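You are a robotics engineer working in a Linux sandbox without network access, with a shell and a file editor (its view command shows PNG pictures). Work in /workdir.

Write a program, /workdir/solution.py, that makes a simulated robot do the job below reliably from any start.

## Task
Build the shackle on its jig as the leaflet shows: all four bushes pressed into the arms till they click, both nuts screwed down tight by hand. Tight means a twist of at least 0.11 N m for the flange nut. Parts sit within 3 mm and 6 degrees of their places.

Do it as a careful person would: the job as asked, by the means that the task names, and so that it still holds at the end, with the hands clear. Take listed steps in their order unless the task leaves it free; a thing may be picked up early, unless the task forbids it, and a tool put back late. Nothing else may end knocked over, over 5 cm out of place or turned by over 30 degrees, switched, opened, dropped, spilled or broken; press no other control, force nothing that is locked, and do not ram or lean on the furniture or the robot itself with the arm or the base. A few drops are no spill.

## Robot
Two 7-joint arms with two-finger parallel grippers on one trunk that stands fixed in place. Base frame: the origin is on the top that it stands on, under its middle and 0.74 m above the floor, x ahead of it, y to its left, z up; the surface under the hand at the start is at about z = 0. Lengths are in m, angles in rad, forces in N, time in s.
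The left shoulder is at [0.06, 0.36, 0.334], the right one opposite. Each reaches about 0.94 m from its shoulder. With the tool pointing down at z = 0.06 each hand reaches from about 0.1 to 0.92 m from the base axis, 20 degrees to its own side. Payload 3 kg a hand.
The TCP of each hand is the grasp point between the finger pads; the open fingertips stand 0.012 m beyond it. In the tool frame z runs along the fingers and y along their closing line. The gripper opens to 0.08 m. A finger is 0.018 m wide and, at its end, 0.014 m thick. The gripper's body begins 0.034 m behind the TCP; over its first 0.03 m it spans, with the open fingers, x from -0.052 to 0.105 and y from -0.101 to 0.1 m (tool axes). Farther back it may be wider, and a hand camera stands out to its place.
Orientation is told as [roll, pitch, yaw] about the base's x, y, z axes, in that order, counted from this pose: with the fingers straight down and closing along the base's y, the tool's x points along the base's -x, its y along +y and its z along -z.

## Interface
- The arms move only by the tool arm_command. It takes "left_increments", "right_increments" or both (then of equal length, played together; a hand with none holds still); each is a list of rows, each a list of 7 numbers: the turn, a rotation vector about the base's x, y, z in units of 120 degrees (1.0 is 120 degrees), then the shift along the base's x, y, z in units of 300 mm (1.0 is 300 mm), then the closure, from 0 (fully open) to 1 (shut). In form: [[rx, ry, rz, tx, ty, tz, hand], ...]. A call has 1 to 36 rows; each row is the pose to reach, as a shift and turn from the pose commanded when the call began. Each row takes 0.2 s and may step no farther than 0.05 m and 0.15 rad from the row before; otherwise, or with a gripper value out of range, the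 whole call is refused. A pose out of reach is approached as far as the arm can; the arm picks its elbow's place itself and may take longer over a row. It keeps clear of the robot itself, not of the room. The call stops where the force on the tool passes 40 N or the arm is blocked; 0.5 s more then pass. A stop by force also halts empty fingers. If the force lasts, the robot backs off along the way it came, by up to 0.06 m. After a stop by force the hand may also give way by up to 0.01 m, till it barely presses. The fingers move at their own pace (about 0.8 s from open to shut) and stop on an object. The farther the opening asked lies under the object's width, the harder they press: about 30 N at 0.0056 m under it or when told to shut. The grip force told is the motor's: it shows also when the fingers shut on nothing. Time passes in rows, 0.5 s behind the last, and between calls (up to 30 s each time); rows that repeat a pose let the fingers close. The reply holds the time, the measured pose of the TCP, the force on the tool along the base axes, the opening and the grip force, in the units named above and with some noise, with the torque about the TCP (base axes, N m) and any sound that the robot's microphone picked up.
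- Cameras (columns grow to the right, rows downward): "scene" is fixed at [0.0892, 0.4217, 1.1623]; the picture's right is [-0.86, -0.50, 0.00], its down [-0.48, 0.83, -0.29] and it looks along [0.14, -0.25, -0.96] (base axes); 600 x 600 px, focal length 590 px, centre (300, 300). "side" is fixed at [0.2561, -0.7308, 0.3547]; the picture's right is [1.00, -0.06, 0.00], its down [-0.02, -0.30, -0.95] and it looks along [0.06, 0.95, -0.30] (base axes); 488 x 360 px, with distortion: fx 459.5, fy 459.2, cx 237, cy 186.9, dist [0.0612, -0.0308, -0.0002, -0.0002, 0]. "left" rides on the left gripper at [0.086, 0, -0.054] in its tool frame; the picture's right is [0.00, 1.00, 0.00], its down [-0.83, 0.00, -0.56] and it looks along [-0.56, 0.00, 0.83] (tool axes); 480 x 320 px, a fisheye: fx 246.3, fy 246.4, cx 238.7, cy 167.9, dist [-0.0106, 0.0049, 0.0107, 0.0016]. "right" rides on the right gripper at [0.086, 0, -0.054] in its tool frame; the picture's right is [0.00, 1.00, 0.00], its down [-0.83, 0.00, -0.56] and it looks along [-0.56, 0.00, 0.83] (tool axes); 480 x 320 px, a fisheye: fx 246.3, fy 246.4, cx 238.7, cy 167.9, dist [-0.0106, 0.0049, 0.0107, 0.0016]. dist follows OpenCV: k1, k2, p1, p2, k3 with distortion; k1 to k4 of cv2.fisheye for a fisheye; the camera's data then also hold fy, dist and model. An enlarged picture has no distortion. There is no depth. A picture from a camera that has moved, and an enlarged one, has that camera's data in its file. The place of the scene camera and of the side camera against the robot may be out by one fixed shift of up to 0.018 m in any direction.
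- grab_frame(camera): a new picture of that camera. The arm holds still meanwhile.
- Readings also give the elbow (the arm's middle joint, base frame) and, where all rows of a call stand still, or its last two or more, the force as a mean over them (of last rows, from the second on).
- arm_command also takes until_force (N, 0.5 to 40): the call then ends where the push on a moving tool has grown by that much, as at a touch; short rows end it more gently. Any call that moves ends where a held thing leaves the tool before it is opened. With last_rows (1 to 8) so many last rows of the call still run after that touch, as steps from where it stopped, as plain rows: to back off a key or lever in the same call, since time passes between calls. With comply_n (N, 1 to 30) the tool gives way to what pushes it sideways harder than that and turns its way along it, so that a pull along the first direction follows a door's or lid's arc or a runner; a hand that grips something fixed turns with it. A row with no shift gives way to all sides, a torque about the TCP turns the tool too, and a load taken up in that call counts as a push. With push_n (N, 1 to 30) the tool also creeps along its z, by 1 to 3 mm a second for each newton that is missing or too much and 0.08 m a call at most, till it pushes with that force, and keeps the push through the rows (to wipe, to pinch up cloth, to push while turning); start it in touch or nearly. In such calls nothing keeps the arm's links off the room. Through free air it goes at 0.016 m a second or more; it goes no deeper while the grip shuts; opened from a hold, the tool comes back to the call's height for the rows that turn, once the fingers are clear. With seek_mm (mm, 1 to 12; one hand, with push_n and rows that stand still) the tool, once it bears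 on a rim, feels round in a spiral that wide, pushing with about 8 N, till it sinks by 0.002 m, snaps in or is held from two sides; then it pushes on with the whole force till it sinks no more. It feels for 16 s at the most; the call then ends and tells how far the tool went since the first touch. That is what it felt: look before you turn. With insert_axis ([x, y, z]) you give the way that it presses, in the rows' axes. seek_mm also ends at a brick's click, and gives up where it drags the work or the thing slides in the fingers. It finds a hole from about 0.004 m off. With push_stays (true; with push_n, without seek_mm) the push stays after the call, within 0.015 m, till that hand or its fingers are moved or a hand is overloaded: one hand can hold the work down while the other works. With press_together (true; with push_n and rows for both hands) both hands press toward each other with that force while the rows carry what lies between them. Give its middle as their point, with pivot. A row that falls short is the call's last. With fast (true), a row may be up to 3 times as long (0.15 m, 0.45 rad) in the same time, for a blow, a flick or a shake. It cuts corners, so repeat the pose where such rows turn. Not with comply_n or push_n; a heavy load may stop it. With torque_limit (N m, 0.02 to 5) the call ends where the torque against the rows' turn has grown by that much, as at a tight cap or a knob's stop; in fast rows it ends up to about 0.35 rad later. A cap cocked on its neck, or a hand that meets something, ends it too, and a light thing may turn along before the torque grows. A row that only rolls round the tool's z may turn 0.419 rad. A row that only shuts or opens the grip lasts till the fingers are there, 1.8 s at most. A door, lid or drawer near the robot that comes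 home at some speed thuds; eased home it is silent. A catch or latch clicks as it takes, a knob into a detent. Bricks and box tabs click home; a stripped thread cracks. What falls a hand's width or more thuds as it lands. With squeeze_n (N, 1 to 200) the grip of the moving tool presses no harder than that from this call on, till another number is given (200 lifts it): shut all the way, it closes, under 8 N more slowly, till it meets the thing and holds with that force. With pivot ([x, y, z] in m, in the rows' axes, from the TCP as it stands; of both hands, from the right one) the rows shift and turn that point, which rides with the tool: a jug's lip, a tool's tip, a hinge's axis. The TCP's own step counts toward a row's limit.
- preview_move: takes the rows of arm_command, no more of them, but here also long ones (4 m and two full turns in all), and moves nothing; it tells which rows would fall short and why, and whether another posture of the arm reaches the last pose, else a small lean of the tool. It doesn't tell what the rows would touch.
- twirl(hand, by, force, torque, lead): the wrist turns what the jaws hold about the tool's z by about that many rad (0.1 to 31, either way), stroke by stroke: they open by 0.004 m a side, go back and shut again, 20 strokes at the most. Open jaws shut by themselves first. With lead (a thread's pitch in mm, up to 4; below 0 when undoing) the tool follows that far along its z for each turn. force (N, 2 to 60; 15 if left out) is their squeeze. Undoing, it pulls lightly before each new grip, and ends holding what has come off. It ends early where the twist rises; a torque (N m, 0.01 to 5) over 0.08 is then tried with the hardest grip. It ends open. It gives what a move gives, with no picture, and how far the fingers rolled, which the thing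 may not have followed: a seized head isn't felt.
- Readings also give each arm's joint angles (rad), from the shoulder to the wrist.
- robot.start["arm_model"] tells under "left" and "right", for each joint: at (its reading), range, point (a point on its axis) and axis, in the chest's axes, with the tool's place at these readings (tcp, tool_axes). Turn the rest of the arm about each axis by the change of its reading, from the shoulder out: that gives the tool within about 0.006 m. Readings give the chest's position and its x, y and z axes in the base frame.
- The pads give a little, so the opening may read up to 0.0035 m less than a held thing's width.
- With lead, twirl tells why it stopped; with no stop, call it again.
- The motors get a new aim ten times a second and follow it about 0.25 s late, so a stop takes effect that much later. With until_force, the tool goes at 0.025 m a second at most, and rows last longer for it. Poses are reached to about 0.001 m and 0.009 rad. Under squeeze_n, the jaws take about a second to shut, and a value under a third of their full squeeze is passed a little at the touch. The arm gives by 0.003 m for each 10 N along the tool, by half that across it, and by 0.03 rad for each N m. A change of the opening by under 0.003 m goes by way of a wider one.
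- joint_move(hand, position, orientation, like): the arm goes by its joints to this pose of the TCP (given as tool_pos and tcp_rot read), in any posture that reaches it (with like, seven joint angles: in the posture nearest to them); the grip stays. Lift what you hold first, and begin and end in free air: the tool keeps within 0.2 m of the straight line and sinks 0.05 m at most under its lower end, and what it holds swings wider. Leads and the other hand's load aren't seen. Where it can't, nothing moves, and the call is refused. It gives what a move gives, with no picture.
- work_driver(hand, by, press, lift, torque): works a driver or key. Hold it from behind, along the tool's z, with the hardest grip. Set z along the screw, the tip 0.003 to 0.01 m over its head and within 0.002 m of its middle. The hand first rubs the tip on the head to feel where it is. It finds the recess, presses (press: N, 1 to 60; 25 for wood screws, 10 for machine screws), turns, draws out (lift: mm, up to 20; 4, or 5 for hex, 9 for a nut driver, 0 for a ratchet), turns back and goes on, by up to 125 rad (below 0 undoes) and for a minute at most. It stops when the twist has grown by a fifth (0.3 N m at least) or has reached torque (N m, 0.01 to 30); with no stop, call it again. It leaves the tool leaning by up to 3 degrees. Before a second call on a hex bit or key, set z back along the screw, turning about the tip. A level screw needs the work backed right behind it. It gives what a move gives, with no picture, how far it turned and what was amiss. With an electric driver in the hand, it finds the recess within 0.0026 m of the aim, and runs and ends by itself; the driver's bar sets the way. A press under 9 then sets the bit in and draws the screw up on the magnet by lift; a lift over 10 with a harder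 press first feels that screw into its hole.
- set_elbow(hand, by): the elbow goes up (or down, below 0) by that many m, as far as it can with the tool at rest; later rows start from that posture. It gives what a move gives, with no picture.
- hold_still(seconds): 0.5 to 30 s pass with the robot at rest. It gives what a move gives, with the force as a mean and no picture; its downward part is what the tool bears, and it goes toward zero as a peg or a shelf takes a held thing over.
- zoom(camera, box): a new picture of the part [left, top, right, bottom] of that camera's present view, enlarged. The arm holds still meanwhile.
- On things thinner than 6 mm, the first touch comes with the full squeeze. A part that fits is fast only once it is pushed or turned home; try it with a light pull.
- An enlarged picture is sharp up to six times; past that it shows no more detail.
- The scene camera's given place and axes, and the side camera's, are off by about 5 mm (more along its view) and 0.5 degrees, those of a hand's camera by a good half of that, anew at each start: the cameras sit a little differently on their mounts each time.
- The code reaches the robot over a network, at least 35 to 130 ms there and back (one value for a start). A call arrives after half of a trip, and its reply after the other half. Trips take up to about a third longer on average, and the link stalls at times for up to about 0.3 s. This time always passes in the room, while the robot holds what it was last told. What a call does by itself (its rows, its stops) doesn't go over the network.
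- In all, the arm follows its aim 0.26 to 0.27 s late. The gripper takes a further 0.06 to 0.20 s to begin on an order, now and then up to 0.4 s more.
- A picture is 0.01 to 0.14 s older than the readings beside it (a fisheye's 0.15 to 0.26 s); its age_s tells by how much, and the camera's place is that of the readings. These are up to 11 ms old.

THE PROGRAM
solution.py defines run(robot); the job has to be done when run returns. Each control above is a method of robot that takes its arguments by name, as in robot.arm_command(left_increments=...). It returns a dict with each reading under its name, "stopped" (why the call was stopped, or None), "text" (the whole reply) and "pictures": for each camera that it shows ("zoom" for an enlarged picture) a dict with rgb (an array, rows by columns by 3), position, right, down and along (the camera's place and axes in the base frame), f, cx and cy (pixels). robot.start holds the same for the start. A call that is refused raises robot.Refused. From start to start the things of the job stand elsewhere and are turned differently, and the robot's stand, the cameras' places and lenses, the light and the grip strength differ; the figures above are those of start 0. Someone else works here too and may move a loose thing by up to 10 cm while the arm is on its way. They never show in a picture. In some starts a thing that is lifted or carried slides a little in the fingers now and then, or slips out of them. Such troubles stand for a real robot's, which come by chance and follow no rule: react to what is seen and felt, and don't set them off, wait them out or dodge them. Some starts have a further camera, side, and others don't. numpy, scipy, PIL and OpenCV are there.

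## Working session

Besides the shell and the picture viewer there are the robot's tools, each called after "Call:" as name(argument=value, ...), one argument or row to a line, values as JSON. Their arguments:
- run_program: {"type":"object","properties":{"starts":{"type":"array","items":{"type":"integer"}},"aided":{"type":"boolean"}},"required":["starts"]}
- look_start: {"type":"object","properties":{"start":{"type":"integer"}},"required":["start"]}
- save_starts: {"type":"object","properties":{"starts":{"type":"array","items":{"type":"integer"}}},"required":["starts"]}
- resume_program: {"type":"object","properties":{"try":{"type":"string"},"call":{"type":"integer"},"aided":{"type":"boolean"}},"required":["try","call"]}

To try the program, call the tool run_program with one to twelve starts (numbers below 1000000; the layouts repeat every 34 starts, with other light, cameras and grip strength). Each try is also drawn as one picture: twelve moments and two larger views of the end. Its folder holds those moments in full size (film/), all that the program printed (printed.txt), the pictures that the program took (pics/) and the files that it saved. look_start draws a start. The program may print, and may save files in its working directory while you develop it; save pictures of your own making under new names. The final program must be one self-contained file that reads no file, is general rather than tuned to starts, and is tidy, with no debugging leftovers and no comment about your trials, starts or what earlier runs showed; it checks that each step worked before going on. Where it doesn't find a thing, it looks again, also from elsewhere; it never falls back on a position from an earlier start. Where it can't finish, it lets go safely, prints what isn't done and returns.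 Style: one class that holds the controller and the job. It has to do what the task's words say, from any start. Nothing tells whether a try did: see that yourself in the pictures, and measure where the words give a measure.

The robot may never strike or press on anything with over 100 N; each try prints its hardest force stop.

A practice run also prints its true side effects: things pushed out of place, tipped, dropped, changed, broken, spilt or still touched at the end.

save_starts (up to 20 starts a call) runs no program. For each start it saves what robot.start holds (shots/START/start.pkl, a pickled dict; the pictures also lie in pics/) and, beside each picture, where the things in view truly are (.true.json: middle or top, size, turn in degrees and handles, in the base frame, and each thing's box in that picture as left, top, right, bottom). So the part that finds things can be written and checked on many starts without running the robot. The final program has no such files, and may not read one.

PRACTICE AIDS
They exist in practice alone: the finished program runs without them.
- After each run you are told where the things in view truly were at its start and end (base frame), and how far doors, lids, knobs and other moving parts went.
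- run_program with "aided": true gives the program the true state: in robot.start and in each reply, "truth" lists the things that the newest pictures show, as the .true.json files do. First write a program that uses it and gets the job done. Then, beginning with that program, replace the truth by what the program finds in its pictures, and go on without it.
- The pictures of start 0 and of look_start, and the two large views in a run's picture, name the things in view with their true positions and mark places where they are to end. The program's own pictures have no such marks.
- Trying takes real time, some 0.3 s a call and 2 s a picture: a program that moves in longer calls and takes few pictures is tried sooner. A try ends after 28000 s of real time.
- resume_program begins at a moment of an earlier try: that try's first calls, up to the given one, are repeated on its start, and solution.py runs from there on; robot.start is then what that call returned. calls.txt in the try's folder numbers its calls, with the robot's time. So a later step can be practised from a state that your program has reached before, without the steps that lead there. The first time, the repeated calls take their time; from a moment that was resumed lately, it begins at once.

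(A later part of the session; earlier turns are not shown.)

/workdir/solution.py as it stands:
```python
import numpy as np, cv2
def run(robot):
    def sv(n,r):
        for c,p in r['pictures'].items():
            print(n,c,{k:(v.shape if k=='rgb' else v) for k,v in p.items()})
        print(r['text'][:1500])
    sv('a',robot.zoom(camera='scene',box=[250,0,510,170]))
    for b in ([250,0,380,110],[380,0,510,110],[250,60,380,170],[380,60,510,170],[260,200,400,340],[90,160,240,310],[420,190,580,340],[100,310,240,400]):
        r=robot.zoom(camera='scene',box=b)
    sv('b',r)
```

```bash
cd /workdir; ls -R runs/004_start2 | head -50; cat runs/004_start2/calls.txt; cat > mt.py <<'E'
import cv2,numpy as np,sys
out,n,h=sys.argv[1],int(sys.argv[2]),int(sys.argv[3])
ims=[]
for f in sys.argv[4:]:
    im=cv2.imread(f); s=h/im.shape[0]
    im=cv2.resize(im,None,fx=s,fy=s,interpolation=cv2.INTER_AREA if s<1 else cv2.INTER_CUBIC)
    cv2.putText(im,f.split('/')[-1][:-4],(5,18),0,0.55,(0,255,255),1)
    ims.append(im)
W=max(i.shape[1] for i in ims);H=max(i.shape[0] for i in ims)
ims=[np.pad(i,((0,H-i.shape[0]),(0,W-i.shape[1]),(0,0))) for i in ims]
while len(ims)%n: ims.append(np.zeros_like(ims[0]))
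cv2.imwrite(out,np.vstack([np.hstack(ims[i:i+n]) for i in range(0,len(ims),n)]))
E
python3 mt.py v/a.png 3 600 runs/004_start2/pics/*zoom*.png
```

```text
runs/004_start2:
calls.txt
film
film.png
pics
printed.txt
solution.py

runs/004_start2/film:
00_0s.png
01_0s.png
02_0s.png
03_0s.png
04_0s.png
05_0s.png
06_1s.png
07_1s.png
08_1s.png
09_1s.png
10_1s.png
11_1s.png

runs/004_start2/pics:
000_left.json
000_left.png
000_right.json
000_right.png
000_scene.json
000_scene.png
000_side.json
000_side.png
001_zoom.json
001_zoom.png
002_zoom.json
002_zoom.png
003_zoom.json
003_zoom.png
004_zoom.json
004_zoom.png
005_zoom.json
005_zoom.png
006_zoom.json
006_zoom.png
007_zoom.json
007_zoom.png
008_zoom.json
008_zoom.png
009_zoom.json
009_zoom.png
1 0.1 s zoom
2 0.3 s zoom
3 0.4 s zoom
4 0.6 s zoom
5 0.7 s zoom
6 0.9 s zoom
7 1.0 s zoom
8 1.2 s zoom
9 1.4 s zoom
```

View /workdir/v/a.png

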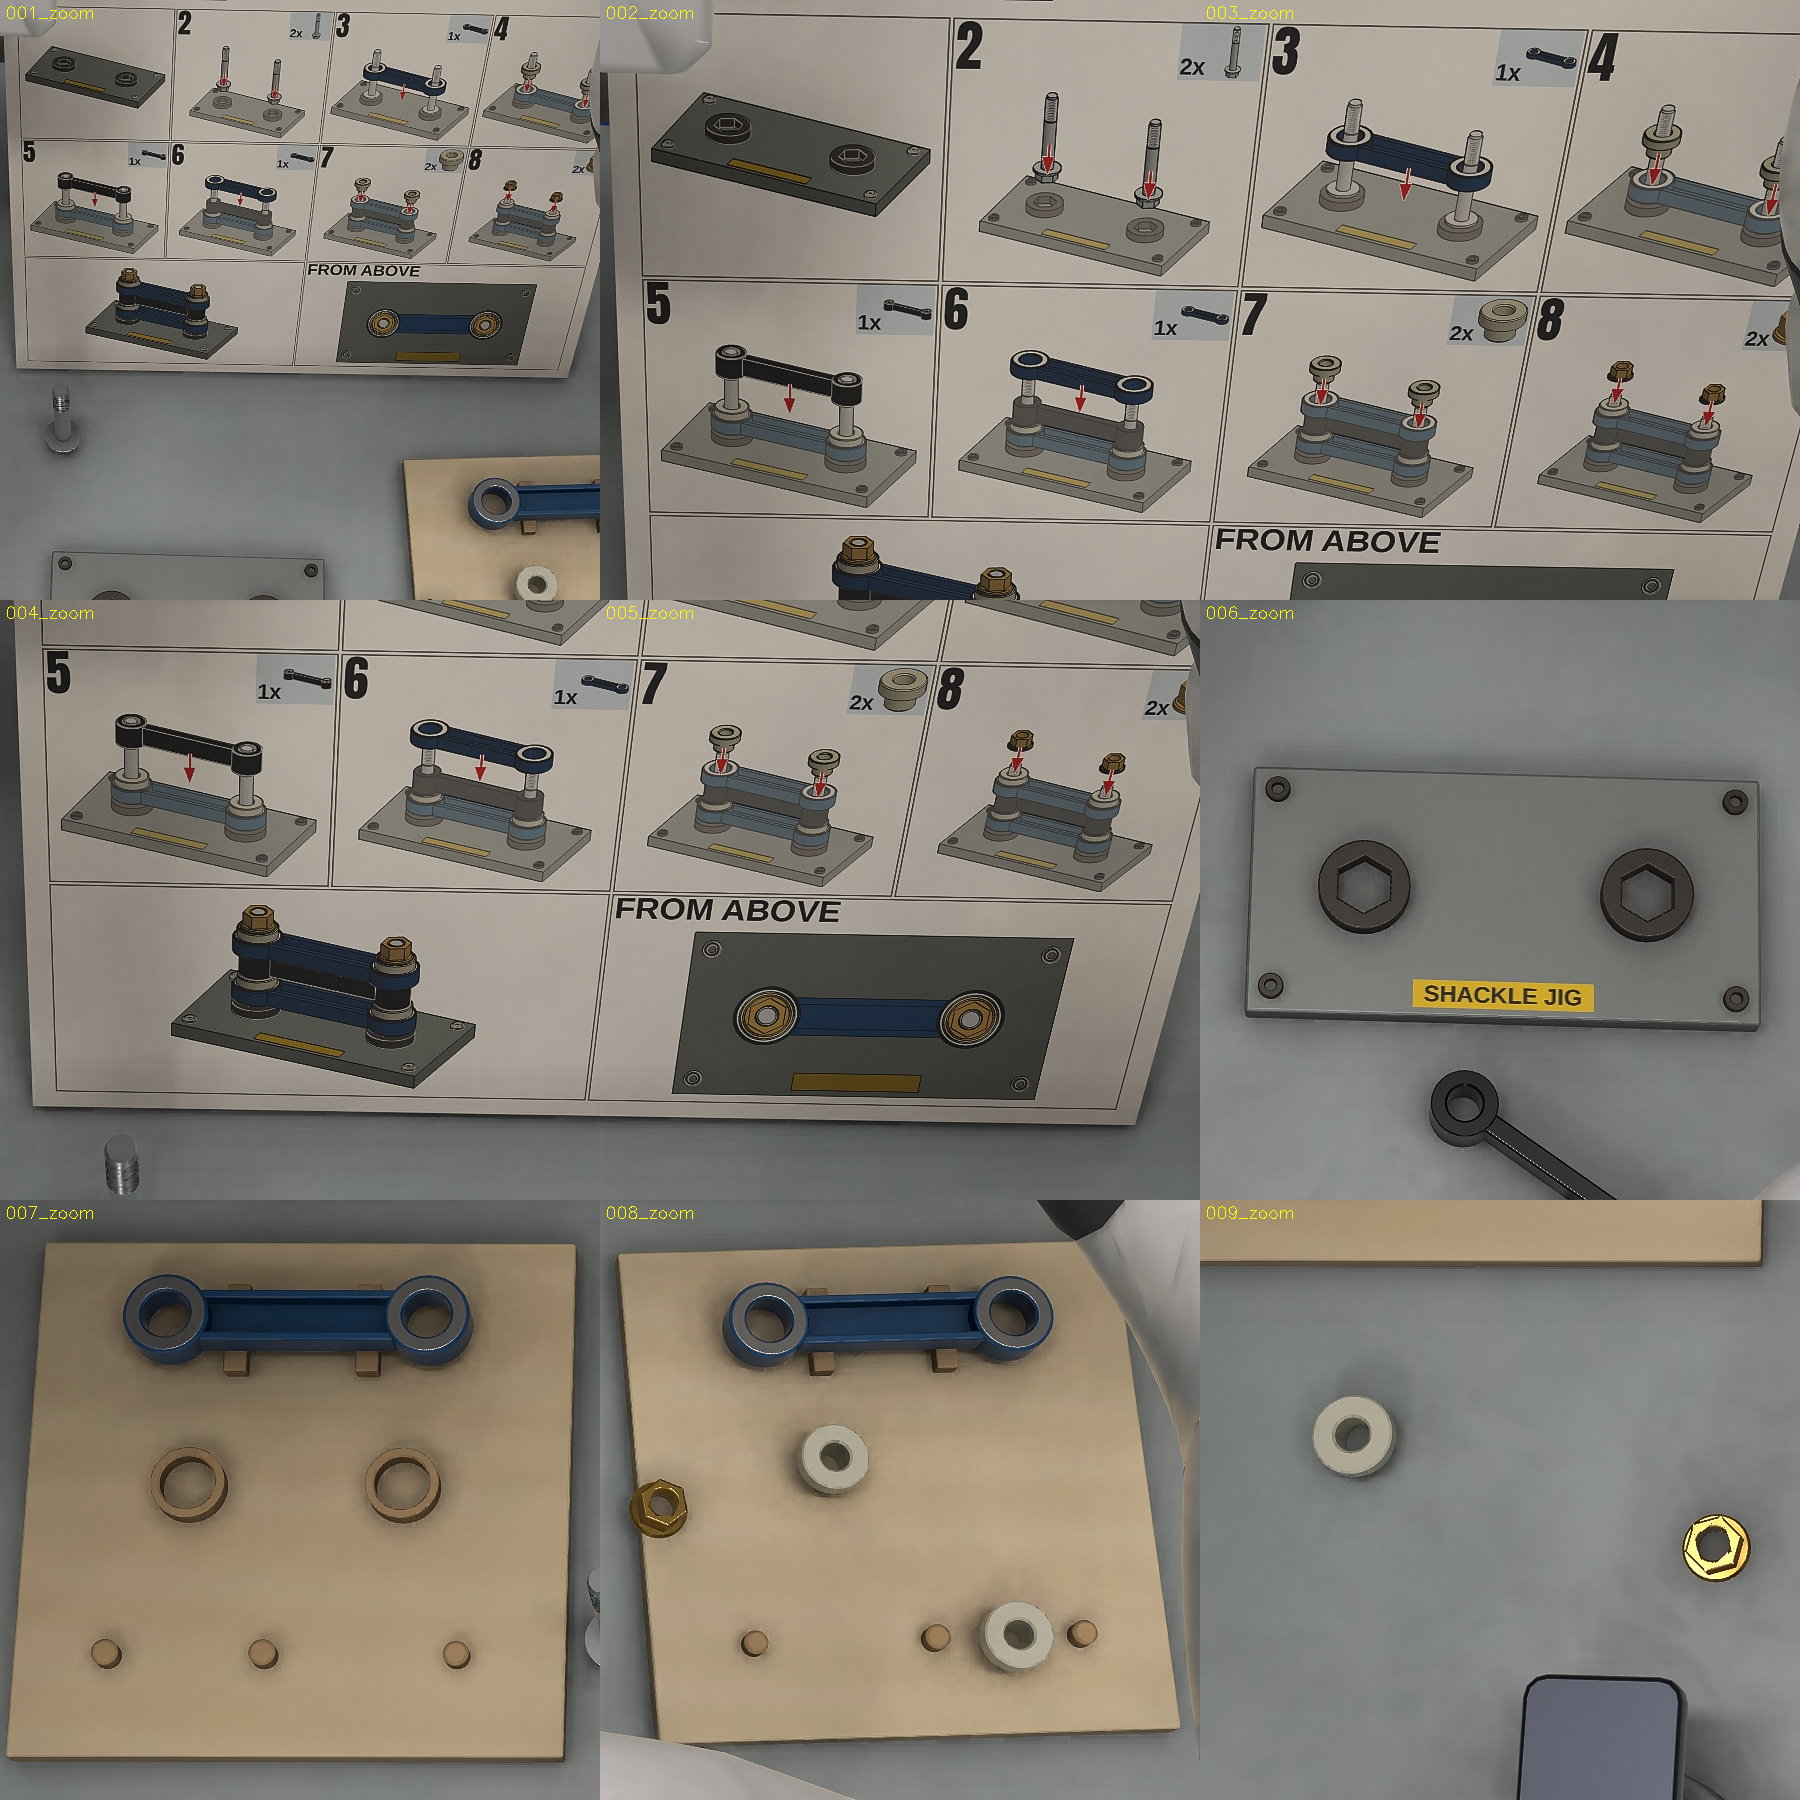

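```bash
cd /workdir; cat > lib0.py <<'E'
import numpy as np, cv2, os, pickle, time
from scipy.spatial.transform import Rotation as Ro
R0=np.diag([-1.,1,-1])
def rot_of(rpy): return Ro.from_euler('xyz',rpy).as_matrix()@R0
def rpy_of(R): return Ro.from_matrix(R@R0.T).as_euler('xyz')
def Rz(a): return Ro.from_euler('z',a).as_matrix()
def Ry(a): return Ro.from_euler('y',a).as_matrix()
def Rx(a): return Ro.from_euler('x',a).as_matrix()
class D:
    def __init__(s,robot):
        s.r=robot; s.last=robot.start; s.g={'left':0,'right':0}; s.log=[]
        s.cmd={h:s.pose(h) for h in s.g}
    def pose(s,h): return np.array(s.last[h+'_tool_pos']),rot_of(s.last[h+'_tcp_rot'])
    def move(s,h,p,R=None,g=None,step=0.04,hold=0,**kw):
        p0,Ra=s.cmd[h]; p=np.array(p,float)
        if R is None:R=Ra
        if g is not None: s.g[h]=g
        rv=Ro.from_matrix(R@Ra.T).as_rotvec()
        n=max(1,int(np.ceil(max(np.linalg.norm(p-p0)/step,np.linalg.norm(rv)/0.14))))
        rows=[[*(rv*k/n/np.radians(120)),*((p-p0)*k/n/0.3),s.g[h]] for k in range(1,n+1)]
        rows+=[rows[-1]]*hold
        t=time.time()
        s.last=s.r.arm_command(**{h+'_increments':[list(map(float,r)) for r in rows]},**kw)
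        s.cmd[h]=(p,R) if not s.last['stopped'] else s.pose(h)
        return s.last
    def jm(s,h,p,R,**kw):
        s.last=s.r.joint_move(hand=h,position=list(map(float,p)),orientation=list(map(float,rpy_of(R))),**kw)
        s.cmd[h]=(np.array(p,float),R); return s.last
    def zoom(s,cam,P,half):
        pic=s.pics[cam] if hasattr(s,'pics') and cam in s.pics else s.r.start['pictures'][cam]
        u,v=proj(pic,np.array(P,float))
        H,W=pic['rgb'].shape[:2]
        return s.r.zoom(camera=cam,box=[int(u-half),int(v-half*H/W),int(u+half),int(v+half*H/W)])
def proj(pic,P):
    d=P-pic['position']; x,y,z=d@pic['right'],d@pic['down'],d@pic['along']
    if pic.get('model')=='fisheye':
        r=np.hypot(x,y); t=np.arctan2(r,z); k=pic['dist']
        td=t*(1+k[0]*t**2+k[1]*t**4+k[2]*t**6+k[3]*t**8)
        return pic['cx']+pic['f']*td*x/r,pic['cy']+pic['fy']*td*y/r
    return pic['cx']+pic['f']*x/z,pic['cy']+pic['f']*y/z
E
cat lib0.py - > solution.py <<'E'
def run(robot):
    print(os.getcwd(), os.listdir('.'))
    d=D(robot)
    print(robot.start['text'])
    print({k:v for k,v in robot.start['pictures']['side'].items() if k!='rgb'})
    t=time.time()
    r=d.move('right',[0.35,-0.4,0.30],R0)
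    print(time.time()-t,r['text'],r.keys(),r['pictures'].keys())
    r=d.move('left',[0.33,0.0,0.30],R0)
    d.zoom('side',[0.33,0,0.36],110)
    r=d.move('left',[0.33,0.0,0.30],Rz(np.pi/2)@R0)
    d.zoom('side',[0.33,0,0.36],110)
    r=robot.grab_frame(camera='left'); print(r['text'],r.keys())
    r=robot.zoom(camera='left',box=[120,80,360,240]); print(r['text'],{k:(v.shape if k=='rgb' else v) for k,v in r['pictures']['zoom'].items()})
    r=robot.zoom(camera='left',box=[140,60,340,260]); print(r['text'],{k:(v.shape if k=='rgb' else v) for k,v in r['pictures']['zoom'].items()})
    r=robot.zoom(camera='left',box=[0,0,480,320]); print(r['text'],{k:(v.shape if k=='rgb' else v) for k,v in r['pictures']['zoom'].items()})
    r=robot.zoom(camera='left',box=[0,0,120,80]); print(r['text'],{k:(v.shape if k=='rgb' else v) for k,v in r['pictures']['zoom'].items()})
    r=robot.zoom(camera='left',box=[180,230,300,320]); print(r['text'],{k:(v.shape if k=='rgb' else v) for k,v in r['pictures']['zoom'].items()})
    r=robot.preview_move(left_increments=[[0,0,0,0,0,-0.3,0],[0,0,0,2.5,0,-0.3,0]]); print(r)
E
```

```text
(no output)
```

Call:
run_program(
  starts=[2],
)

```text
start 2: the program crashed; ended at 4 s after 3 calls; force stops 0; side effects: none; picture: runs/005_start2/film.png
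truly, at the start (base frame, m): shackle arm middle [0.426, 0.085, 0.027], turned -88.0 degrees; shackle arm middle [0.394, -0.477, 0.027], turned -87.0 degrees; shackle bolt middle [0.294, -0.055, 0.046], turned -87.0 degrees; shackle bolt middle [0.441, -0.105, 0.046], turned -162.0 degrees; twin spacer middle [0.183, -0.231, 0.011], turned 56.0 degrees; flanged bush middle [0.356, 0.243, 0.01], turned 3.0 degrees; flanged bush middle [0.169, 0.114, 0.01], turned -140.0 degrees; flanged bush middle [0.328, -0.45, 0.022], turned -113.0 degrees; flanged bush middle [0.25, -0.526, 0.022], turned -110.0 degrees; flange nut middle [0.132, -0.023, 0.007], turned 137.0 degrees; flange nut middle [0.307, -0.375, 0.019], turned 98.0 degrees; leaflet middle [0.596, -0.276, 0.133], turned -89.0 degrees; spacer kit board middle [0.322, -0.481, 0.01], turned -87.0 degrees; bolt kit board middle [0.354, 0.083, 0.01], turned -88.0 degrees
truly, at the end (base frame, m): shackle arm middle [0.426, 0.085, 0.027], turned -88.0 degrees; shackle arm middle [0.394, -0.477, 0.027], turned -87.0 degrees; shackle bolt middle [0.294, -0.055, 0.046], turned -87.0 degrees; shackle bolt middle [0.441, -0.105, 0.046], turned -162.0 degrees; twin spacer middle [0.183, -0.231, 0.011], turned 56.0 degrees; flanged bush middle [0.356, 0.243, 0.01], turned 3.0 degrees; flanged bush middle [0.169, 0.114, 0.01], turned -140.0 degrees; flanged bush middle [0.328, -0.45, 0.022], turned -113.0 degrees; flanged bush middle [0.25, -0.526, 0.022], turned -110.0 degrees; flange nut middle [0.132, -0.023, 0.007], turned 137.0 degrees; flange nut middle [0.307, -0.375, 0.019], turned 98.0 degrees; spacer kit board middle [0.322, -0.481, 0.01], turned -87.0 degrees; bolt kit board middle [0.354, 0.083, 0.01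], turned -88.0 degrees; leaflet middle [0.596, -0.276, 0.133], turned -89.0 degrees
0.0, 0.0, 0.334]
chest axes: [[1.0, 0.0, 0.0], [0.0, 1.0, 0.0], [0.0, 0.0, 1.0]]
{'position': array([ 0.1387, -0.9695,  0.4936]), 'right': array([ 0.9887, -0.1497,  0.    ]), 'down': array([-0.0707, -0.467 , -0.8814]), 'along': array([ 0.132 ,  0.8715, -0.4724]), 'f': 438.0, 'cx': 237.0, 'cy': 186.9, 'fy': 437.6, 'dist': array([ 0.0612, -0.0308, -0.0002, -0.0002,  0.    ]), 'model': 'radial', 'age_s': 0.043}
1.488537311553955 time: 1.3
left_tool_pos: [0.5534, -0.005, 0.2981]
left_tcp_rot: [0.0, 0.0, 0.0]
left_ft_force: [-0.4, 0.6, 0.0]
left_wrist_torque: [0.01, 0.01, 0.01]
left_gripper_width: 0.0801
left_finger_force: 0.2
left_joint angles: [0.576, 0.227, 0.065, 1.861, -0.017, 1.054, 0.648]
left_elbow: [0.1846, 0.2699, 0.622]
right_tool_pos: [0.3494, -0.4009, 0.3006]
right_tcp_rot: [-0.004, -0.004, -0.002]
right_ft_force: [0.2, -0.6, 0.5]
right_wrist_torque: [0.02, 0.02, -0.04]
right_gripper_width: 0.0802
right_finger_force: 0.1
right_joint angles: [-0.239, -0.827, 0.099, 2.868, 0.08, 1.096, -0.206]
right_elbow: [-0.1077, -0.3096, 0.6107]
right joints allow a turn about the tool's z of: [3.142, -4.363]
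chest position: [-0.0, 0.0, 0.334]
chest axes: [[1.0, 0.0, 0.0], [0.0, 1.0, 0.0], [0.0, 0.0, 1.0]] dict_keys(['stopped', 'text', 'time', 'left_tool_pos', 'left_tcp_rot', 'left_ft_force', 'left_wrist_torque', 'left_gripper_width', 'left_finger_force', 'left_joint angles', 'left_elbow', 'right_tool_pos', 'right_tcp_rot', 'right_ft_force', 'right_wrist_torque', 'right_gripper_width', 'right_finger_force', 'right_joint angles', 'right_elbow', "right joints allow a turn about the tool's z of", 'chest position', 'chest axes', 'pictures']) dict_keys([])
Traceback (most recent call last):
  File "solution.py", line 50, in run
    d.zoom('side',[0.33,0,0.36],110)
    ~~~~~~^^^^^^^^^^^^^^^^^^^^^^^^^^
  File "solution.py", line 33, in zoom
    return s.r.zoom(camera=cam,box=[int(u-half),int(v-half*H/W),int(u+half),int(v+half*H/W)])
           ~~~~~~~~^^^^^^^^^^^^^^^^^^^^^^^^^^^^^^^^^^^^^^^^^^^^^^^^^^^^^^^^^^^^^^^^^^^^^^^^^^
Refused: -57 is not a number from 0 to 360
```

```bash
cd /workdir; python3 - <<'E'
s=open('lib0.py').read()
s=s.replace("""        return s.r.zoom(camera=cam,box=[int(u-half),int(v-half*H/W),int(u+half),int(v+half*H/W)])""","""        hv=half*H/W; u=np.clip(u,half,W-half); v=np.clip(v,hv,H-hv)
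        return s.r.zoom(camera=cam,box=[int(u-half),int(v-hv),int(u+half),int(v+hv)])""")
open('lib0.py','w').write(s)
E
cat lib0.py - > solution.py <<'E'
def run(robot):
    d=D(robot)
    r=d.move('right',[0.35,-0.6,0.40],R0)
    r=d.move('left',[0.33,-0.05,0.30],R0)
    r=d.move('left',[0.33,-0.05,0.16],R0)
    d.zoom('side',[0.30,-0.05,0.22],60)
    r=d.move('left',[0.33,-0.05,0.16],Rz(np.pi/2)@R0)
    d.zoom('side',[0.33,-0.05,0.22],70)
    r=robot.grab_frame(camera='left'); print(r['text'],r.keys())
    for b in [[120,80,360,240],[140,60,340,260],[0,0,480,320],[0,0,120,80],[180,230,300,320]]:
        r=robot.zoom(camera='left',box=b); print(r['text'],{k:(v.shape if k=='rgb' else v) for k,v in r['pictures']['zoom'].items()})
    r=robot.preview_move(left_increments=[[0,0,0,0,0,0.3,0],[0,0,0,2.5,0,0.3,0]]); print(r)
E
```

```text
(no output)
```

Call:
run_program(
  starts=[2],
  aided=true,
)

```text
start 2: the program ran to its end; ended at 11 s after 13 calls; force stops 0; side effects: none; picture: runs/006_start2/film.png
truly, at the start (base frame, m): shackle arm middle [0.426, 0.085, 0.027], turned -88.0 degrees; shackle arm middle [0.394, -0.477, 0.027], turned -87.0 degrees; shackle bolt middle [0.294, -0.055, 0.046], turned -87.0 degrees; shackle bolt middle [0.441, -0.105, 0.046], turned -162.0 degrees; twin spacer middle [0.183, -0.231, 0.011], turned 56.0 degrees; flanged bush middle [0.356, 0.243, 0.01], turned 3.0 degrees; flanged bush middle [0.169, 0.114, 0.01], turned -140.0 degrees; flanged bush middle [0.328, -0.45, 0.022], turned -113.0 degrees; flanged bush middle [0.25, -0.526, 0.022], turned -110.0 degrees; flange nut middle [0.132, -0.023, 0.007], turned 137.0 degrees; flange nut middle [0.307, -0.375, 0.019], turned 98.0 degrees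; leaflet middle [0.596, -0.276, 0.133], turned -89.0 degrees; spacer kit board middle [0.322, -0.481, 0.01], turned -87.0 degrees; bolt kit board middle [0.354, 0.083, 0.01], turned -88.0 degrees
truly, at the end (base frame, m): shackle arm middle [0.426, 0.085, 0.027], turned -88.0 degrees; shackle arm middle [0.394, -0.477, 0.027], turned -87.0 degrees; shackle bolt middle [0.294, -0.055, 0.046], turned -87.0 degrees; shackle bolt middle [0.441, -0.105, 0.046], turned -162.0 degrees; twin spacer middle [0.183, -0.231, 0.011], turned 56.0 degrees; flanged bush middle [0.356, 0.243, 0.01], turned 3.0 degrees; flanged bush middle [0.169, 0.114, 0.01], turned -140.0 degrees; flanged bush middle [0.328, -0.45, 0.022], turned -113.0 degrees; flanged bush middle [0.25, -0.526, 0.022], turned -110.0 degrees; flange nut middle [0.132, -0.023, 0.007], turned 137.0 degrees; flange nut middle [0.307, -0.375, 0.019], turned 98.0 degrees; bolt kit board middle [0.354, 0.083, 0.01], turned -88.0 degrees; leaflet middle [0.596, -0.276, 0.133], turned -89.0 degrees; spacer kit board middle [0.322, -0.481, 0.01], turned -87.0 degrees
: array([-0.002 ,  0.8278,  0.5611]), 'along': array([ 0.001 ,  0.5611, -0.8278]), 'f': 832.5, 'cx': 234.3, 'cy': -171.7, 'age_s': 0.175, 'rgb': (480, 480, 3)}
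{'stopped': None, 'text': 'left hand would fall short: row 2 (row 2: the arm is stretched; short by 0.338 m and 0.0 rad; no clear posture reaches the last pose from here)', 'left hand would fall short': 'row 2 (row 2: the arm is stretched; short by 0.338 m and 0.0 rad; no clear posture reaches the last pose from here)', 'truth': [{'name': 'shackle arm', 'centre': [0.426, 0.085, 0.027], 'size': [0.146, 0.034, 0.014], 'yaw': -88.0, 'tilt': 0, 'foot_top_z': [0.02, 0.034]}, {'name': 'shackle arm', 'centre': [0.394, -0.477, 0.027], 'size': [0.146, 0.034, 0.014], 'yaw': -87.0, 'tilt': 0, 'foot_top_z': [0.02, 0.034]}, {'name': 'shackle bolt', 'centre': [0.294, -0.055, 0.046], 'size': [0.027, 0.027, 0.092], 'yaw': -87.0, 'tilt': 0, 'foot_top_z': [0.0, 0.092]}, {'name': 'shackle bolt', 'centre': [0.441, -0.105, 0.046], 'size': [0.027, 0.027, 0.092], 'yaw': -162.0, 'tilt': 0, 'foot_top_z': [0.0, 0.092]}, {'name': 'twin spacer', 'centre': [0.183, -0.231, 0.011], 'size': [0.136, 0.025, 0.022], 'yaw': 56.0, 'tilt': 0, 'foot_top_z': [0.0, 0.022]}, {'name': 'flanged bush', 'centre': [0.356, 0.243, 0.01], 'size': [0.03, 0.029, 0.02], 'yaw': 3.0, 'tilt': 180, 'foot_top_z': [0.0, 0.02]}, {'name': 'flanged bush', 'centre': [0.169, 0.114, 0.01], 'size': [0.03, 0.029, 0.02], 'yaw': -140.0, 'tilt': 0, 'foot_top_z': [0.0, 0.02]}, {'name': 'flanged bush', 'centre': [0.328, -0.45, 0.022], 'size': [0.03, 0.029, 0.02], 'yaw': -113.0, 'tilt': 0, 'foot_top_z': [0.012, 0.032]}, {'name': 'flanged bush', 'centre': [0.25, -0.526, 0.022], 'size': [0.03, 0.029, 0.02], 'yaw': -110.0, 'tilt': 0, 'foot_top_z': [0.012, 0.032]}, {'name': 'flange nut', 'centre': [0.132, -0.023, 0.007], 'size': [0.026, 0.025, 0.013], 'yaw': 137.0, 'tilt': 0, 'foot_top_z': [0.0, 0.013]}, {'name': 'flange nut', 'centre': [0.307, -0.375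, 0.019], 'size': [0.026, 0.025, 0.013], 'yaw': 98.0, 'tilt': 0, 'foot_top_z': [0.012, 0.025]}, {'name': 'bolt kit board', 'centre': [0.354, 0.083, 0.01], 'size': [0.23, 0.23, 0.02], 'yaw': -88.0, 'tilt': 0, 'foot_top_z': [0.0, 0.02]}, {'name': 'leaflet', 'centre': [0.596, -0.276, 0.133], 'size': [0.42, 0.193, 0.265], 'yaw': -89.0, 'tilt': 0, 'foot_top_z': [0.0, 0.265]}, {'name': 'spacer kit board', 'centre': [0.322, -0.481, 0.01], 'size': [0.23, 0.23, 0.02], 'yaw': -87.0, 'tilt': 0, 'foot_top_z': [0.0, 0.02]}], 'pictures': {}}
```

```bash
cd /workdir; head -c 2500 runs/006_start2/printed.txt; ls runs/006_start2/pics | grep png; python3 mt.py v/a.png 3 600 $(ls runs/006_start2/pics/*.png | grep -v 000_)
```

```text
taken dict_keys(['stopped', 'text', 'taken', 'truth', 'pictures'])
1.74 times; it has an f, cx and cy of its own {'position': array([ 0.3292, -0.1354,  0.2152]), 'right': array([-1.    , -0.0015, -0.0019]), 'down': array([-0.0023,  0.8279,  0.5609]), 'along': array([ 7.000e-04,  5.609e-01, -8.279e-01]), 'f': 429.5, 'cx': 236.6, 'cy': 256.9, 'age_s': 0.182, 'rgb': (480, 480, 3)}
2.10 times; it has an f, cx and cy of its own {'position': array([ 0.3292, -0.1354,  0.2152]), 'right': array([-1.    , -0.0013, -0.0019]), 'down': array([-0.0022,  0.8278,  0.561 ]), 'along': array([ 0.0009,  0.561 , -0.8278]), 'f': 517.1, 'cx': 236.3, 'cy': 261.1, 'age_s': 0.165, 'rgb': (480, 480, 3)}
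0.45 times; it has an f, cx and cy of its own {'position': array([ 0.3292, -0.1354,  0.2152]), 'right': array([-1.    , -0.0012, -0.002 ]), 'down': array([-0.0021,  0.8278,  0.5611]), 'along': array([ 0.0009,  0.5611, -0.8278]), 'f': 111.9, 'cx': 239.8, 'cy': 239.8, 'age_s': 0.171, 'rgb': (480, 480, 3)}
1.12 times; it has an f, cx and cy of its own {'position': array([ 0.3291, -0.1354,  0.2152]), 'right': array([-1.    , -0.0011, -0.002 ]), 'down': array([-0.002 ,  0.8278,  0.5611]), 'along': array([ 0.001 ,  0.5611, -0.8278]), 'f': 276.5, 'cx': 592.7, 'cy': 592.7, 'age_s': 0.168, 'rgb': (480, 480, 3)}
3.38 times; it has an f, cx and cy of its own {'position': array([ 0.3292, -0.1354,  0.2152]), 'right': array([-1.    , -0.0011, -0.002 ]), 'down': array([-0.002 ,  0.8278,  0.5611]), 'along': array([ 0.001 ,  0.5611, -0.8278]), 'f': 832.5, 'cx': 234.3, 'cy': -171.7, 'age_s': 0.175, 'rgb': (480, 480, 3)}
{'stopped': None, 'text': 'left hand would fall short: row 2 (row 2: the arm is stretched; short by 0.338 m and 0.0 rad; no clear posture reaches the last pose from here)', 'left hand would fall short': 'row 2 (row 2: the arm is stretched; short by 0.338 m and 0.0 rad; no clear posture reaches the last pose from here)', 'truth': [{'name': 'shackle arm', 'centre': [0.426, 0.085, 0.027], 'size': [0.146, 0.034, 0.014], 'yaw': -88.0, 'tilt': 0, 'foot_top_z': [0.02, 0.034]}, {'name': 'shackle arm', 'centre': [0.394, -0.477, 0.027], 'size': [0.146, 0.034, 0.014], 'yaw': -87.0, 'tilt': 0, 'foot_top_z': [0.02, 0.034]}, {'name': 'shackle bolt', 'centre': [0.294, -0.055, 0.046], 'size': [0.027, 0.027, 0.092], 'yaw': -87.0, 'tilt': 0, 'foot_top_z': [0.0, 0.092]}, {'name': 'shackle bolt', 'centre': [0.441, -0.105, 0.046], 'size': [0.027, 0.027, 0.092], 'yaw': -162.0, 'tilt': 0, 'foot_top_z':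 [0.0,000_left.png
000_right.png
000_scene.png
000_side.png
005_zoom.png
007_zoom.png
008_left.png
009_zoom.png
010_zoom.png
011_zoom.png
012_zoom.png
013_zoom.png
```

View /workdir/v/a.png

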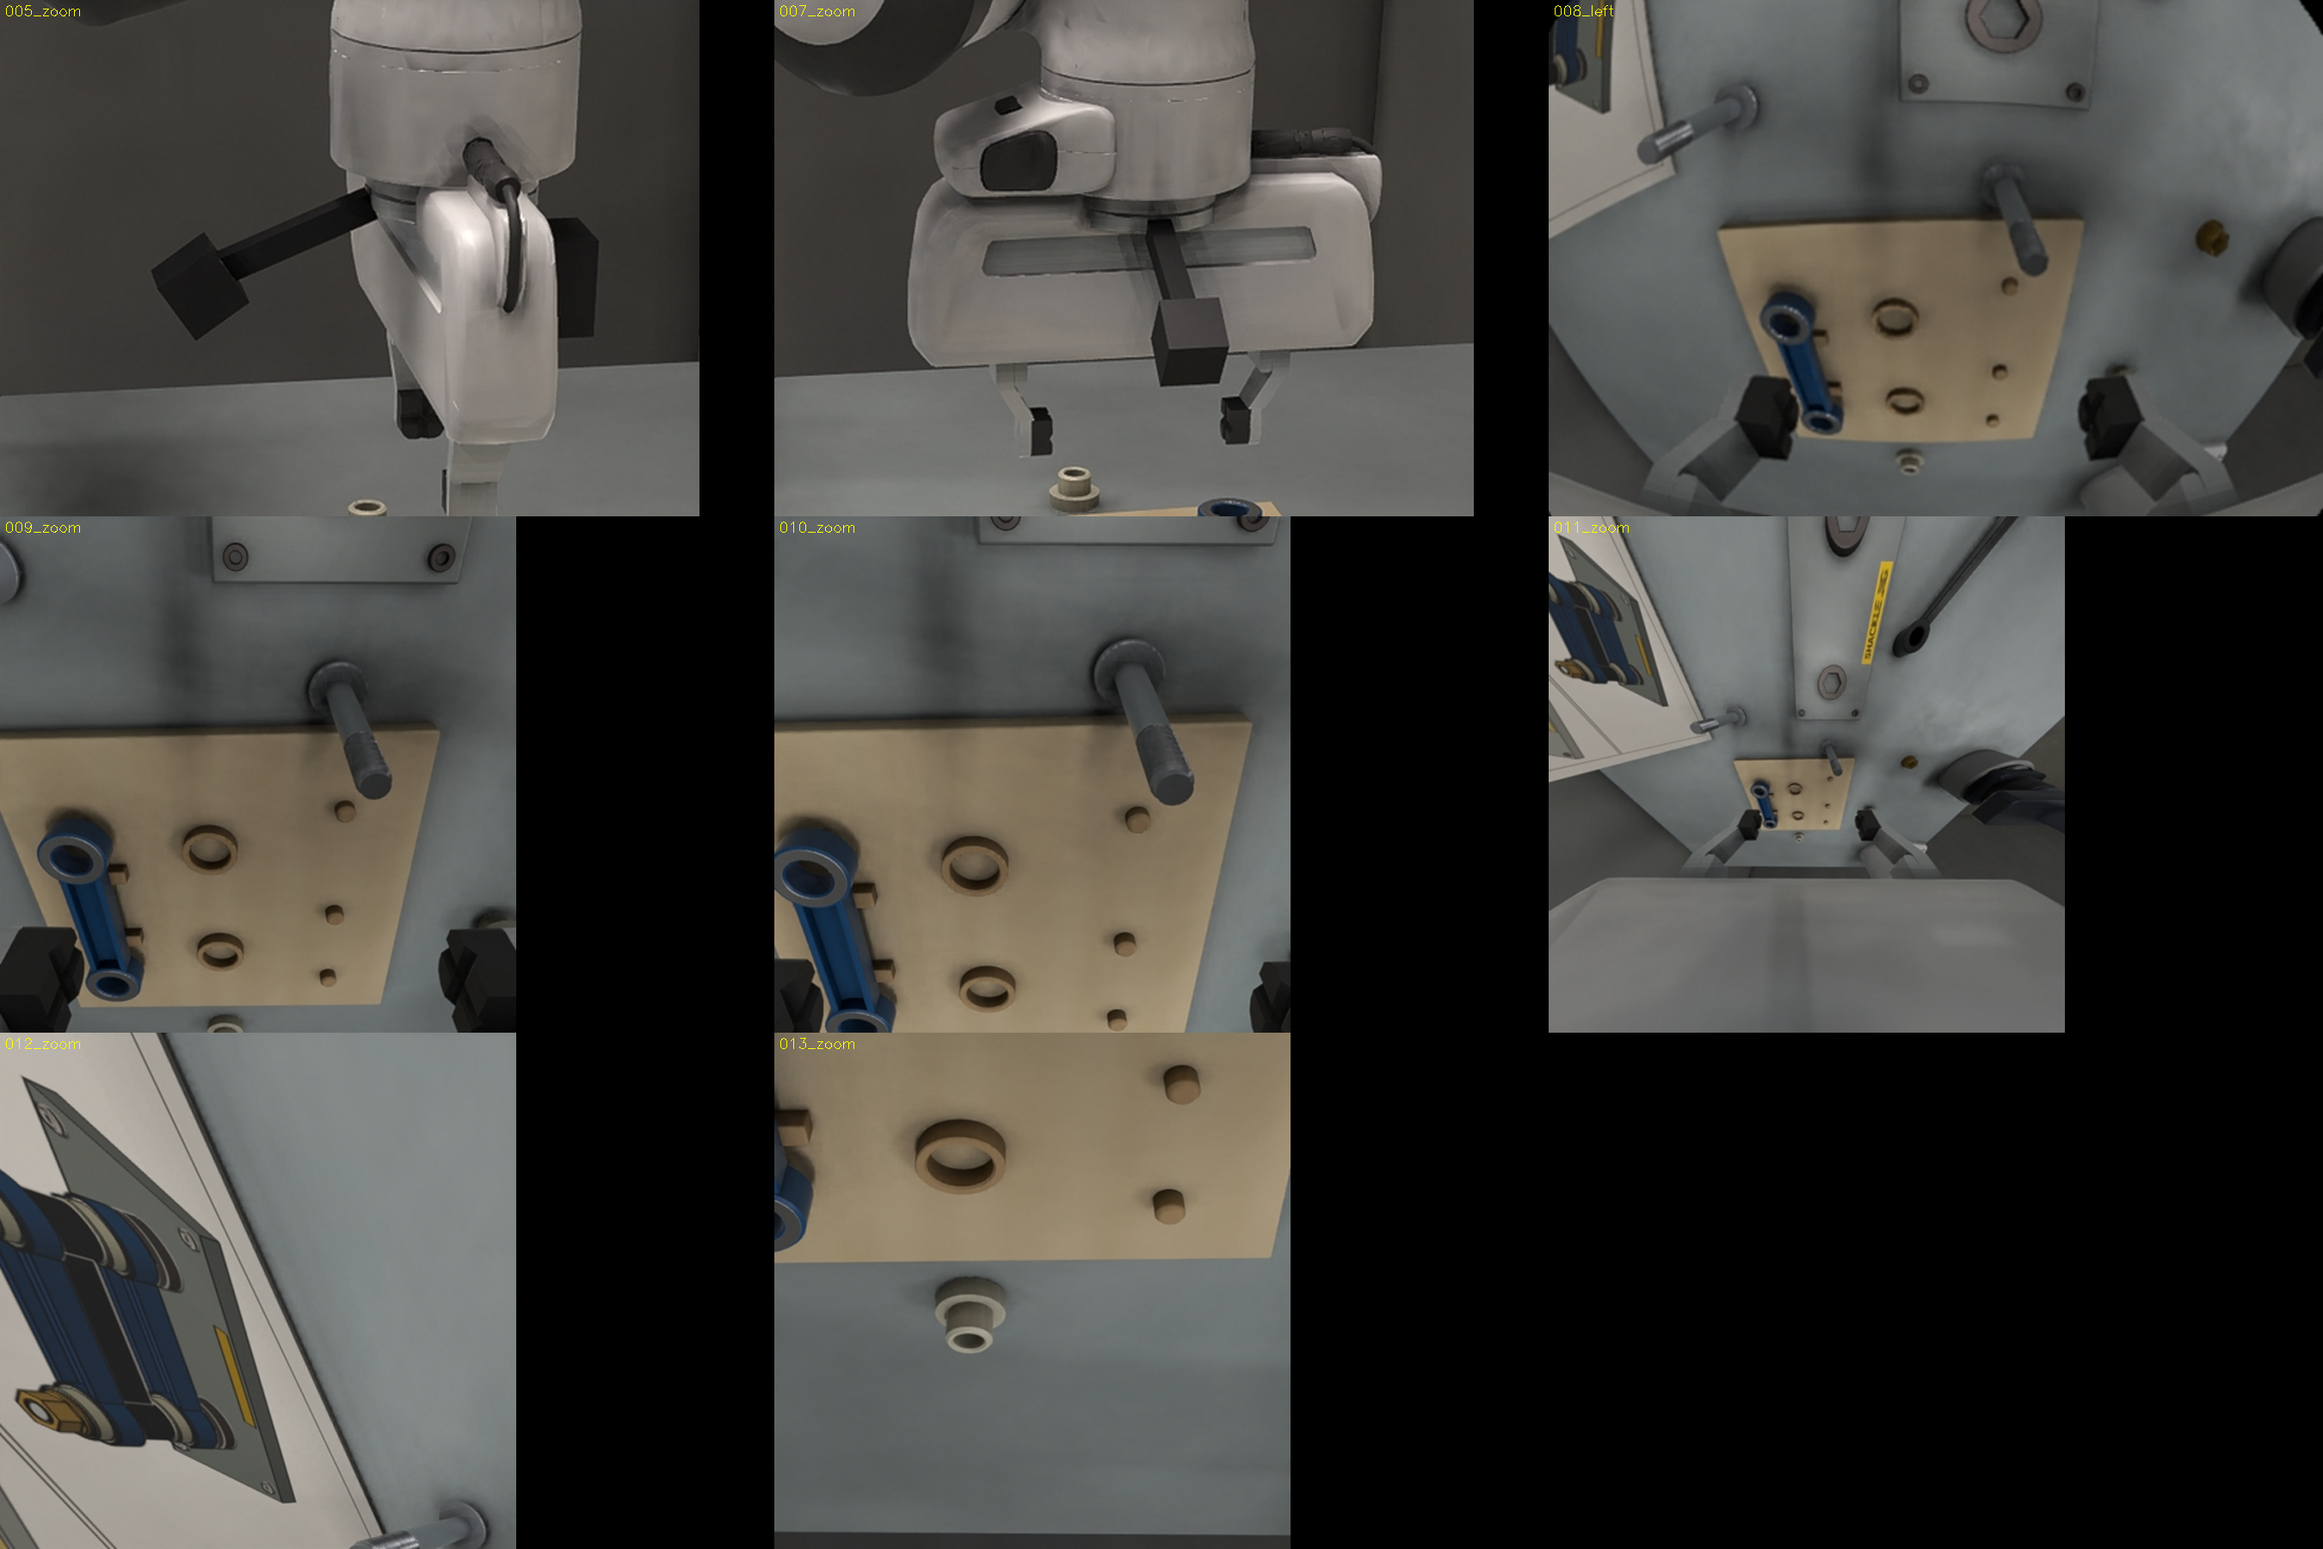

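```bash
cd /workdir; cat >> lib0.py <<'E'
def campic(d,h):
    p,R=d.pose(h); s=dict(d.r.start['pictures'][h])
    s['position']=p+R@[0.086,0,-0.054]; s['right']=R@[0,1,0]; s['down']=R@[-0.827,0,-0.563]; s['along']=R@[-0.563,0,0.827]
    return s
def look(d,h,P,rad,tag=''):
    pic=campic(d,h); P=np.array(P,float); u,v=proj(pic,P)
    half=max(8,pic['f']*rad/np.linalg.norm(P-pic['position']))
    u=np.clip(u,half,480-half); v=np.clip(v,half,320-half)
    r=d.r.zoom(camera=h,box=[int(u-half),int(v-half),int(u+half),int(v+half)])
    z=r['pictures']['zoom']; z['tool']=d.pose(h); z['tag']=tag; z['hand']=h; z['truth']=r.get('truth'); d.log.append(z)
    return z
def view(d,h,P,yaw,pitch,dist,off=0.0):
    """camera at dist from P, looking at it; pitch>0 puts the camera on the upper side"""
    R=Rz(yaw)@Ry(pitch)@R0
    al=R@[-0.563,0,0.827]; dn=R@[-0.827,0,-0.563]
    c=np.array(P)-dist*(al*np.cos(off)-dn*np.sin(off))
    return c-R@[0.086,0,-0.054],R
def goto(d,h,p,R,z=0.2):
    q=d.cmd[h][0]
    if q[2]<z: d.move(h,[q[0],q[1],z])
    d.move(h,[p[0],p[1],max(z,p[2])],R)
    d.move(h,p,R,hold=2)
    if d.last['stopped']: print('stopped',d.last['stopped'])
    e=np.linalg.norm(d.pose(h)[0]-p)
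    if e>0.003: print('short',e,d.last['text'][-300:])
E
cat lib0.py - > solution.py <<'E'
def run(robot):
    d=D(robot); rad=np.radians
    d.move('right',[0.35,-0.6,0.40],R0)
    d.move('left',[0.33,-0.05,0.30],R0)
    for y in (0.04,-0.04):
        p,R=d.pose('left'); look(d,'left',p+R@[0,y,0],0.02,'finger')
    J=np.array([0.285,-0.21,0.02])
    for yaw in (0,-60,-130,60):
        goto(d,'left',*view(d,'left',J,rad(yaw),0.3,0.24))
        look(d,'left',J,0.11,'jig')
        look(d,'left',J+[0,0.056,0],0.04,'jig')
        look(d,'left',J-[0,0.056,0],0.04,'jig')
    d.move('left',[0.33,-0.05,0.30],R0)
    B=np.array([0.294,-0.055,0.046])
    goto(d,'left',*view(d,'left',B,rad(-90),-0.6,0.2,0.3))
    look(d,'left',B,0.06,'bolt'); look(d,'left',B-[0,0,0.035],0.025,'bolt'); look(d,'left',B+[0,0,0.03],0.025,'bolt')
    A=np.array([0.426,0.085,0.027])
    for yaw in (0,-90):
        goto(d,'left',*view(d,'left',A,rad(yaw),0,0.18))
        look(d,'left',A,0.09,'arm'); look(d,'left',A+[0,0.056,0],0.03,'arm')
    U=np.array([0.356,0.243,0.01])
    for yaw,pi in ((0,0),(60,-0.4)):
        goto(d,'left',*view(d,'left',U,rad(yaw),pi,0.16,0.2)); look(d,'left',U,0.025,'bushinv')
    U=np.array([0.169,0.114,0.01])
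    for yaw,pi in ((-60,0),(-100,-0.4)):
        goto(d,'left',*view(d,'left',U,rad(yaw),pi,0.16,0.2)); look(d,'left',U,0.025,'bush')
    d.move('left',[0.33,0.36,0.30],R0)
    U=np.array([0.307,-0.375,0.019])
    for yaw,pi in ((0,0),(60,-0.4)):
        goto(d,'right',*view(d,'right',U,rad(yaw),pi,0.16,0.2)); look(d,'right',U,0.022,'nut')
    U=np.array([0.183,-0.231,0.011])
    for yaw,pi in ((120,0),(170,0)):
        goto(d,'right',*view(d,'right',U,rad(yaw),pi,0.2,0.1)); look(d,'right',U,0.085,'spacer');look(d,'right',U+[0.031,0.046,0],0.025,'spacer')
    pickle.dump(d.log,open('log.pkl','wb'))
E
```

```text
(no output)
```

Call:
run_program(
  starts=[2],
  aided=true,
)

```text
start 2: the program ran to its end; ended at 86 s after 77 calls; force stops 0; side effects: none; picture: runs/007_start2/film.png
truly, at the start (base frame, m): shackle arm middle [0.426, 0.085, 0.027], turned -88.0 degrees; shackle arm middle [0.394, -0.477, 0.027], turned -87.0 degrees; shackle bolt middle [0.294, -0.055, 0.046], turned -87.0 degrees; shackle bolt middle [0.441, -0.105, 0.046], turned -162.0 degrees; twin spacer middle [0.183, -0.231, 0.011], turned 56.0 degrees; flanged bush middle [0.356, 0.243, 0.01], turned 3.0 degrees; flanged bush middle [0.169, 0.114, 0.01], turned -140.0 degrees; flanged bush middle [0.328, -0.45, 0.022], turned -113.0 degrees; flanged bush middle [0.25, -0.526, 0.022], turned -110.0 degrees; flange nut middle [0.132, -0.023, 0.007], turned 137.0 degrees; flange nut middle [0.307, -0.375, 0.019], turned 98.0 degrees; leaflet middle [0.596, -0.276, 0.133], turned -89.0 degrees; spacer kit board middle [0.322, -0.481, 0.01], turned -87.0 degrees; bolt kit board middle [0.354, 0.083, 0.01], turned -88.0 degrees
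truly, at the end (base frame, m): shackle arm middle [0.426, 0.085, 0.027], turned -88.0 degrees; shackle arm middle [0.394, -0.477, 0.027], turned -87.0 degrees; shackle bolt middle [0.294, -0.055, 0.046], turned -87.0 degrees; shackle bolt middle [0.441, -0.105, 0.046], turned -162.0 degrees; twin spacer middle [0.183, -0.231, 0.011], turned 56.0 degrees; flanged bush middle [0.356, 0.243, 0.01], turned 3.0 degrees; flanged bush middle [0.169, 0.114, 0.01], turned -140.0 degrees; flanged bush middle [0.328, -0.45, 0.022], turned -113.0 degrees; flanged bush middle [0.25, -0.526, 0.022], turned -110.0 degrees; flange nut middle [0.132, -0.023, 0.007], turned 137.0 degrees; flange nut middle [0.307, -0.375, 0.019], turned 98.0 degrees; bolt kit board middle [0.354, 0.083, 0.01], turned -88.0 degrees; spacer kit board middle [0.322, -0.481, 0.01], turned -87.0 degrees; leaflet middle [0.596, -0.276, 0.133], turned -89.0 degrees
71, -0.581]
right_elbow: [-0.0425, -0.332, 0.6442]
left joints allow a turn about the tool's z of: [0.0, -5.76]
chest position: [-0.0, 0.0, 0.334]
chest axes: [[1.0, 0.0, 0.0], [0.0, 1.0, 0.0], [0.0, 0.0, 1.0]]
short 0.17410309548131417 right_finger_force: 0.1
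right_joint angles: [-0.445, -0.586, -0.204, 2.449, -0.117, 1.271, -0.581]
right_elbow: [-0.0425, -0.332, 0.6442]
left joints allow a turn about the tool's z of: [1.222, -5.411]
chest position: [-0.0, 0.0, 0.334]
chest axes: [[1.0, 0.0, 0.0], [0.0, 1.0, 0.0], [0.0, 0.0, 1.0]]
short 0.17586139241774107 right_finger_force: 0.0
right_joint angles: [-0.445, -0.586, -0.204, 2.449, -0.117, 1.271, -0.581]
right_elbow: [-0.0425, -0.332, 0.6442]
left joints allow a turn about the tool's z of: [2.618, -3.491]
chest position: [-0.0, 0.0, 0.334]
chest axes: [[1.0, 0.0, 0.0], [0.0, 1.0, 0.0], [0.0, 0.0, 1.0]]
short 0.17531732820336393 
right_finger_force: 0.0
right_joint angles: [-0.445, -0.586, -0.204, 2.449, -0.117, 1.271, -0.581]
right_elbow: [-0.0425, -0.332, 0.6442]
left joints allow a turn about the tool's z of: [0.873, -5.76]
chest position: [-0.0, 0.0, 0.334]
chest axes: [[1.0, 0.0, 0.0], [0.0, 1.0, 0.0], [0.0, 0.0, 1.0]]
short 0.17437042743956666 right_finger_force: 0.1
right_joint angles: [-0.445, -0.586, -0.204, 2.449, -0.117, 1.271, -0.581]
right_elbow: [-0.0425, -0.332, 0.6442]
left joints allow a turn about the tool's z of: [0.175, -6.283]
chest position: [-0.0, 0.0, 0.334]
chest axes: [[1.0, 0.0, 0.0], [0.0, 1.0, 0.0], [0.0, 0.0, 1.0]]
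short 0.09066605284687851 ight hand out of reach, approached as far as the arm can: row 1 (row 1: the arm would meet the robot's body; short by 0.029 m and 0.0 rad)
right joints allow a turn about the tool's z of: [0.0, -2.618]
chest position: [-0.0, 0.0, 0.334]
chest axes: [[1.0, 0.0, 0.0], [0.0, 1.0, 0.0], [0.0, 0.0, 1.0]]
short 0.13501144967657372 ut of reach, approached as far as the arm can: row 1 (row 1: joint 2, 4 at its end (1 is at the shoulder); short by 0.012 m and 0.0 rad)
right joints allow a turn about the tool's z of: [0.524, -2.618]
chest position: [-0.0, 0.0, 0.334]
chest axes: [[1.0, 0.0, 0.0], [0.0, 1.0, 0.0], [0.0, 0.0, 1.0]]
short 0.19102279942309902 and out of reach, approached as far as the arm can: row 1 (row 1: the arm would meet the robot's body; short by 0.024 m and 0.0 rad)
right joints allow a turn about the tool's z of: [0.524, 0.0]
chest position: [-0.0, 0.0, 0.334]
chest axes: [[1.0, 0.0002, 0.0], [-0.0002, 1.0, 0.0], [0.0, 0.0, 1.0]]
```

```bash
cd /workdir; ls runs/007_start2/; grep -o "short 0[^ ]*.\{0,200\}" runs/007_start2/printed.txt | cut -c1-100 | head -20; python3 mt.py v/a.png 8 200 $(ls runs/007_start2/pics/*.png | grep -v 000_)
```

```text
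calls.txt
film
film.png
log.pkl
pics
printed.txt
solution.py
short 0.1659241980222103 2
short 0.1654989764318801 right_finger_force: 0.1
short 0.17529075046904216 02
short 0.17410309548131417 right_finger_force: 0.1
short 0.17586139241774107 right_finger_force: 0.0
short 0.17531732820336393 
short 0.17437042743956666 right_finger_force: 0.1
short 0.09066605284687851 ight hand out of reach, approached as far as the arm can: row 1 (row 1: th
short 0.13501144967657372 ut of reach, approached as far as the arm can: row 1 (row 1: joint 2, 4 at
short 0.19102279942309902 and out of reach, approached as far as the arm can: row 1 (row 1: the arm 
```

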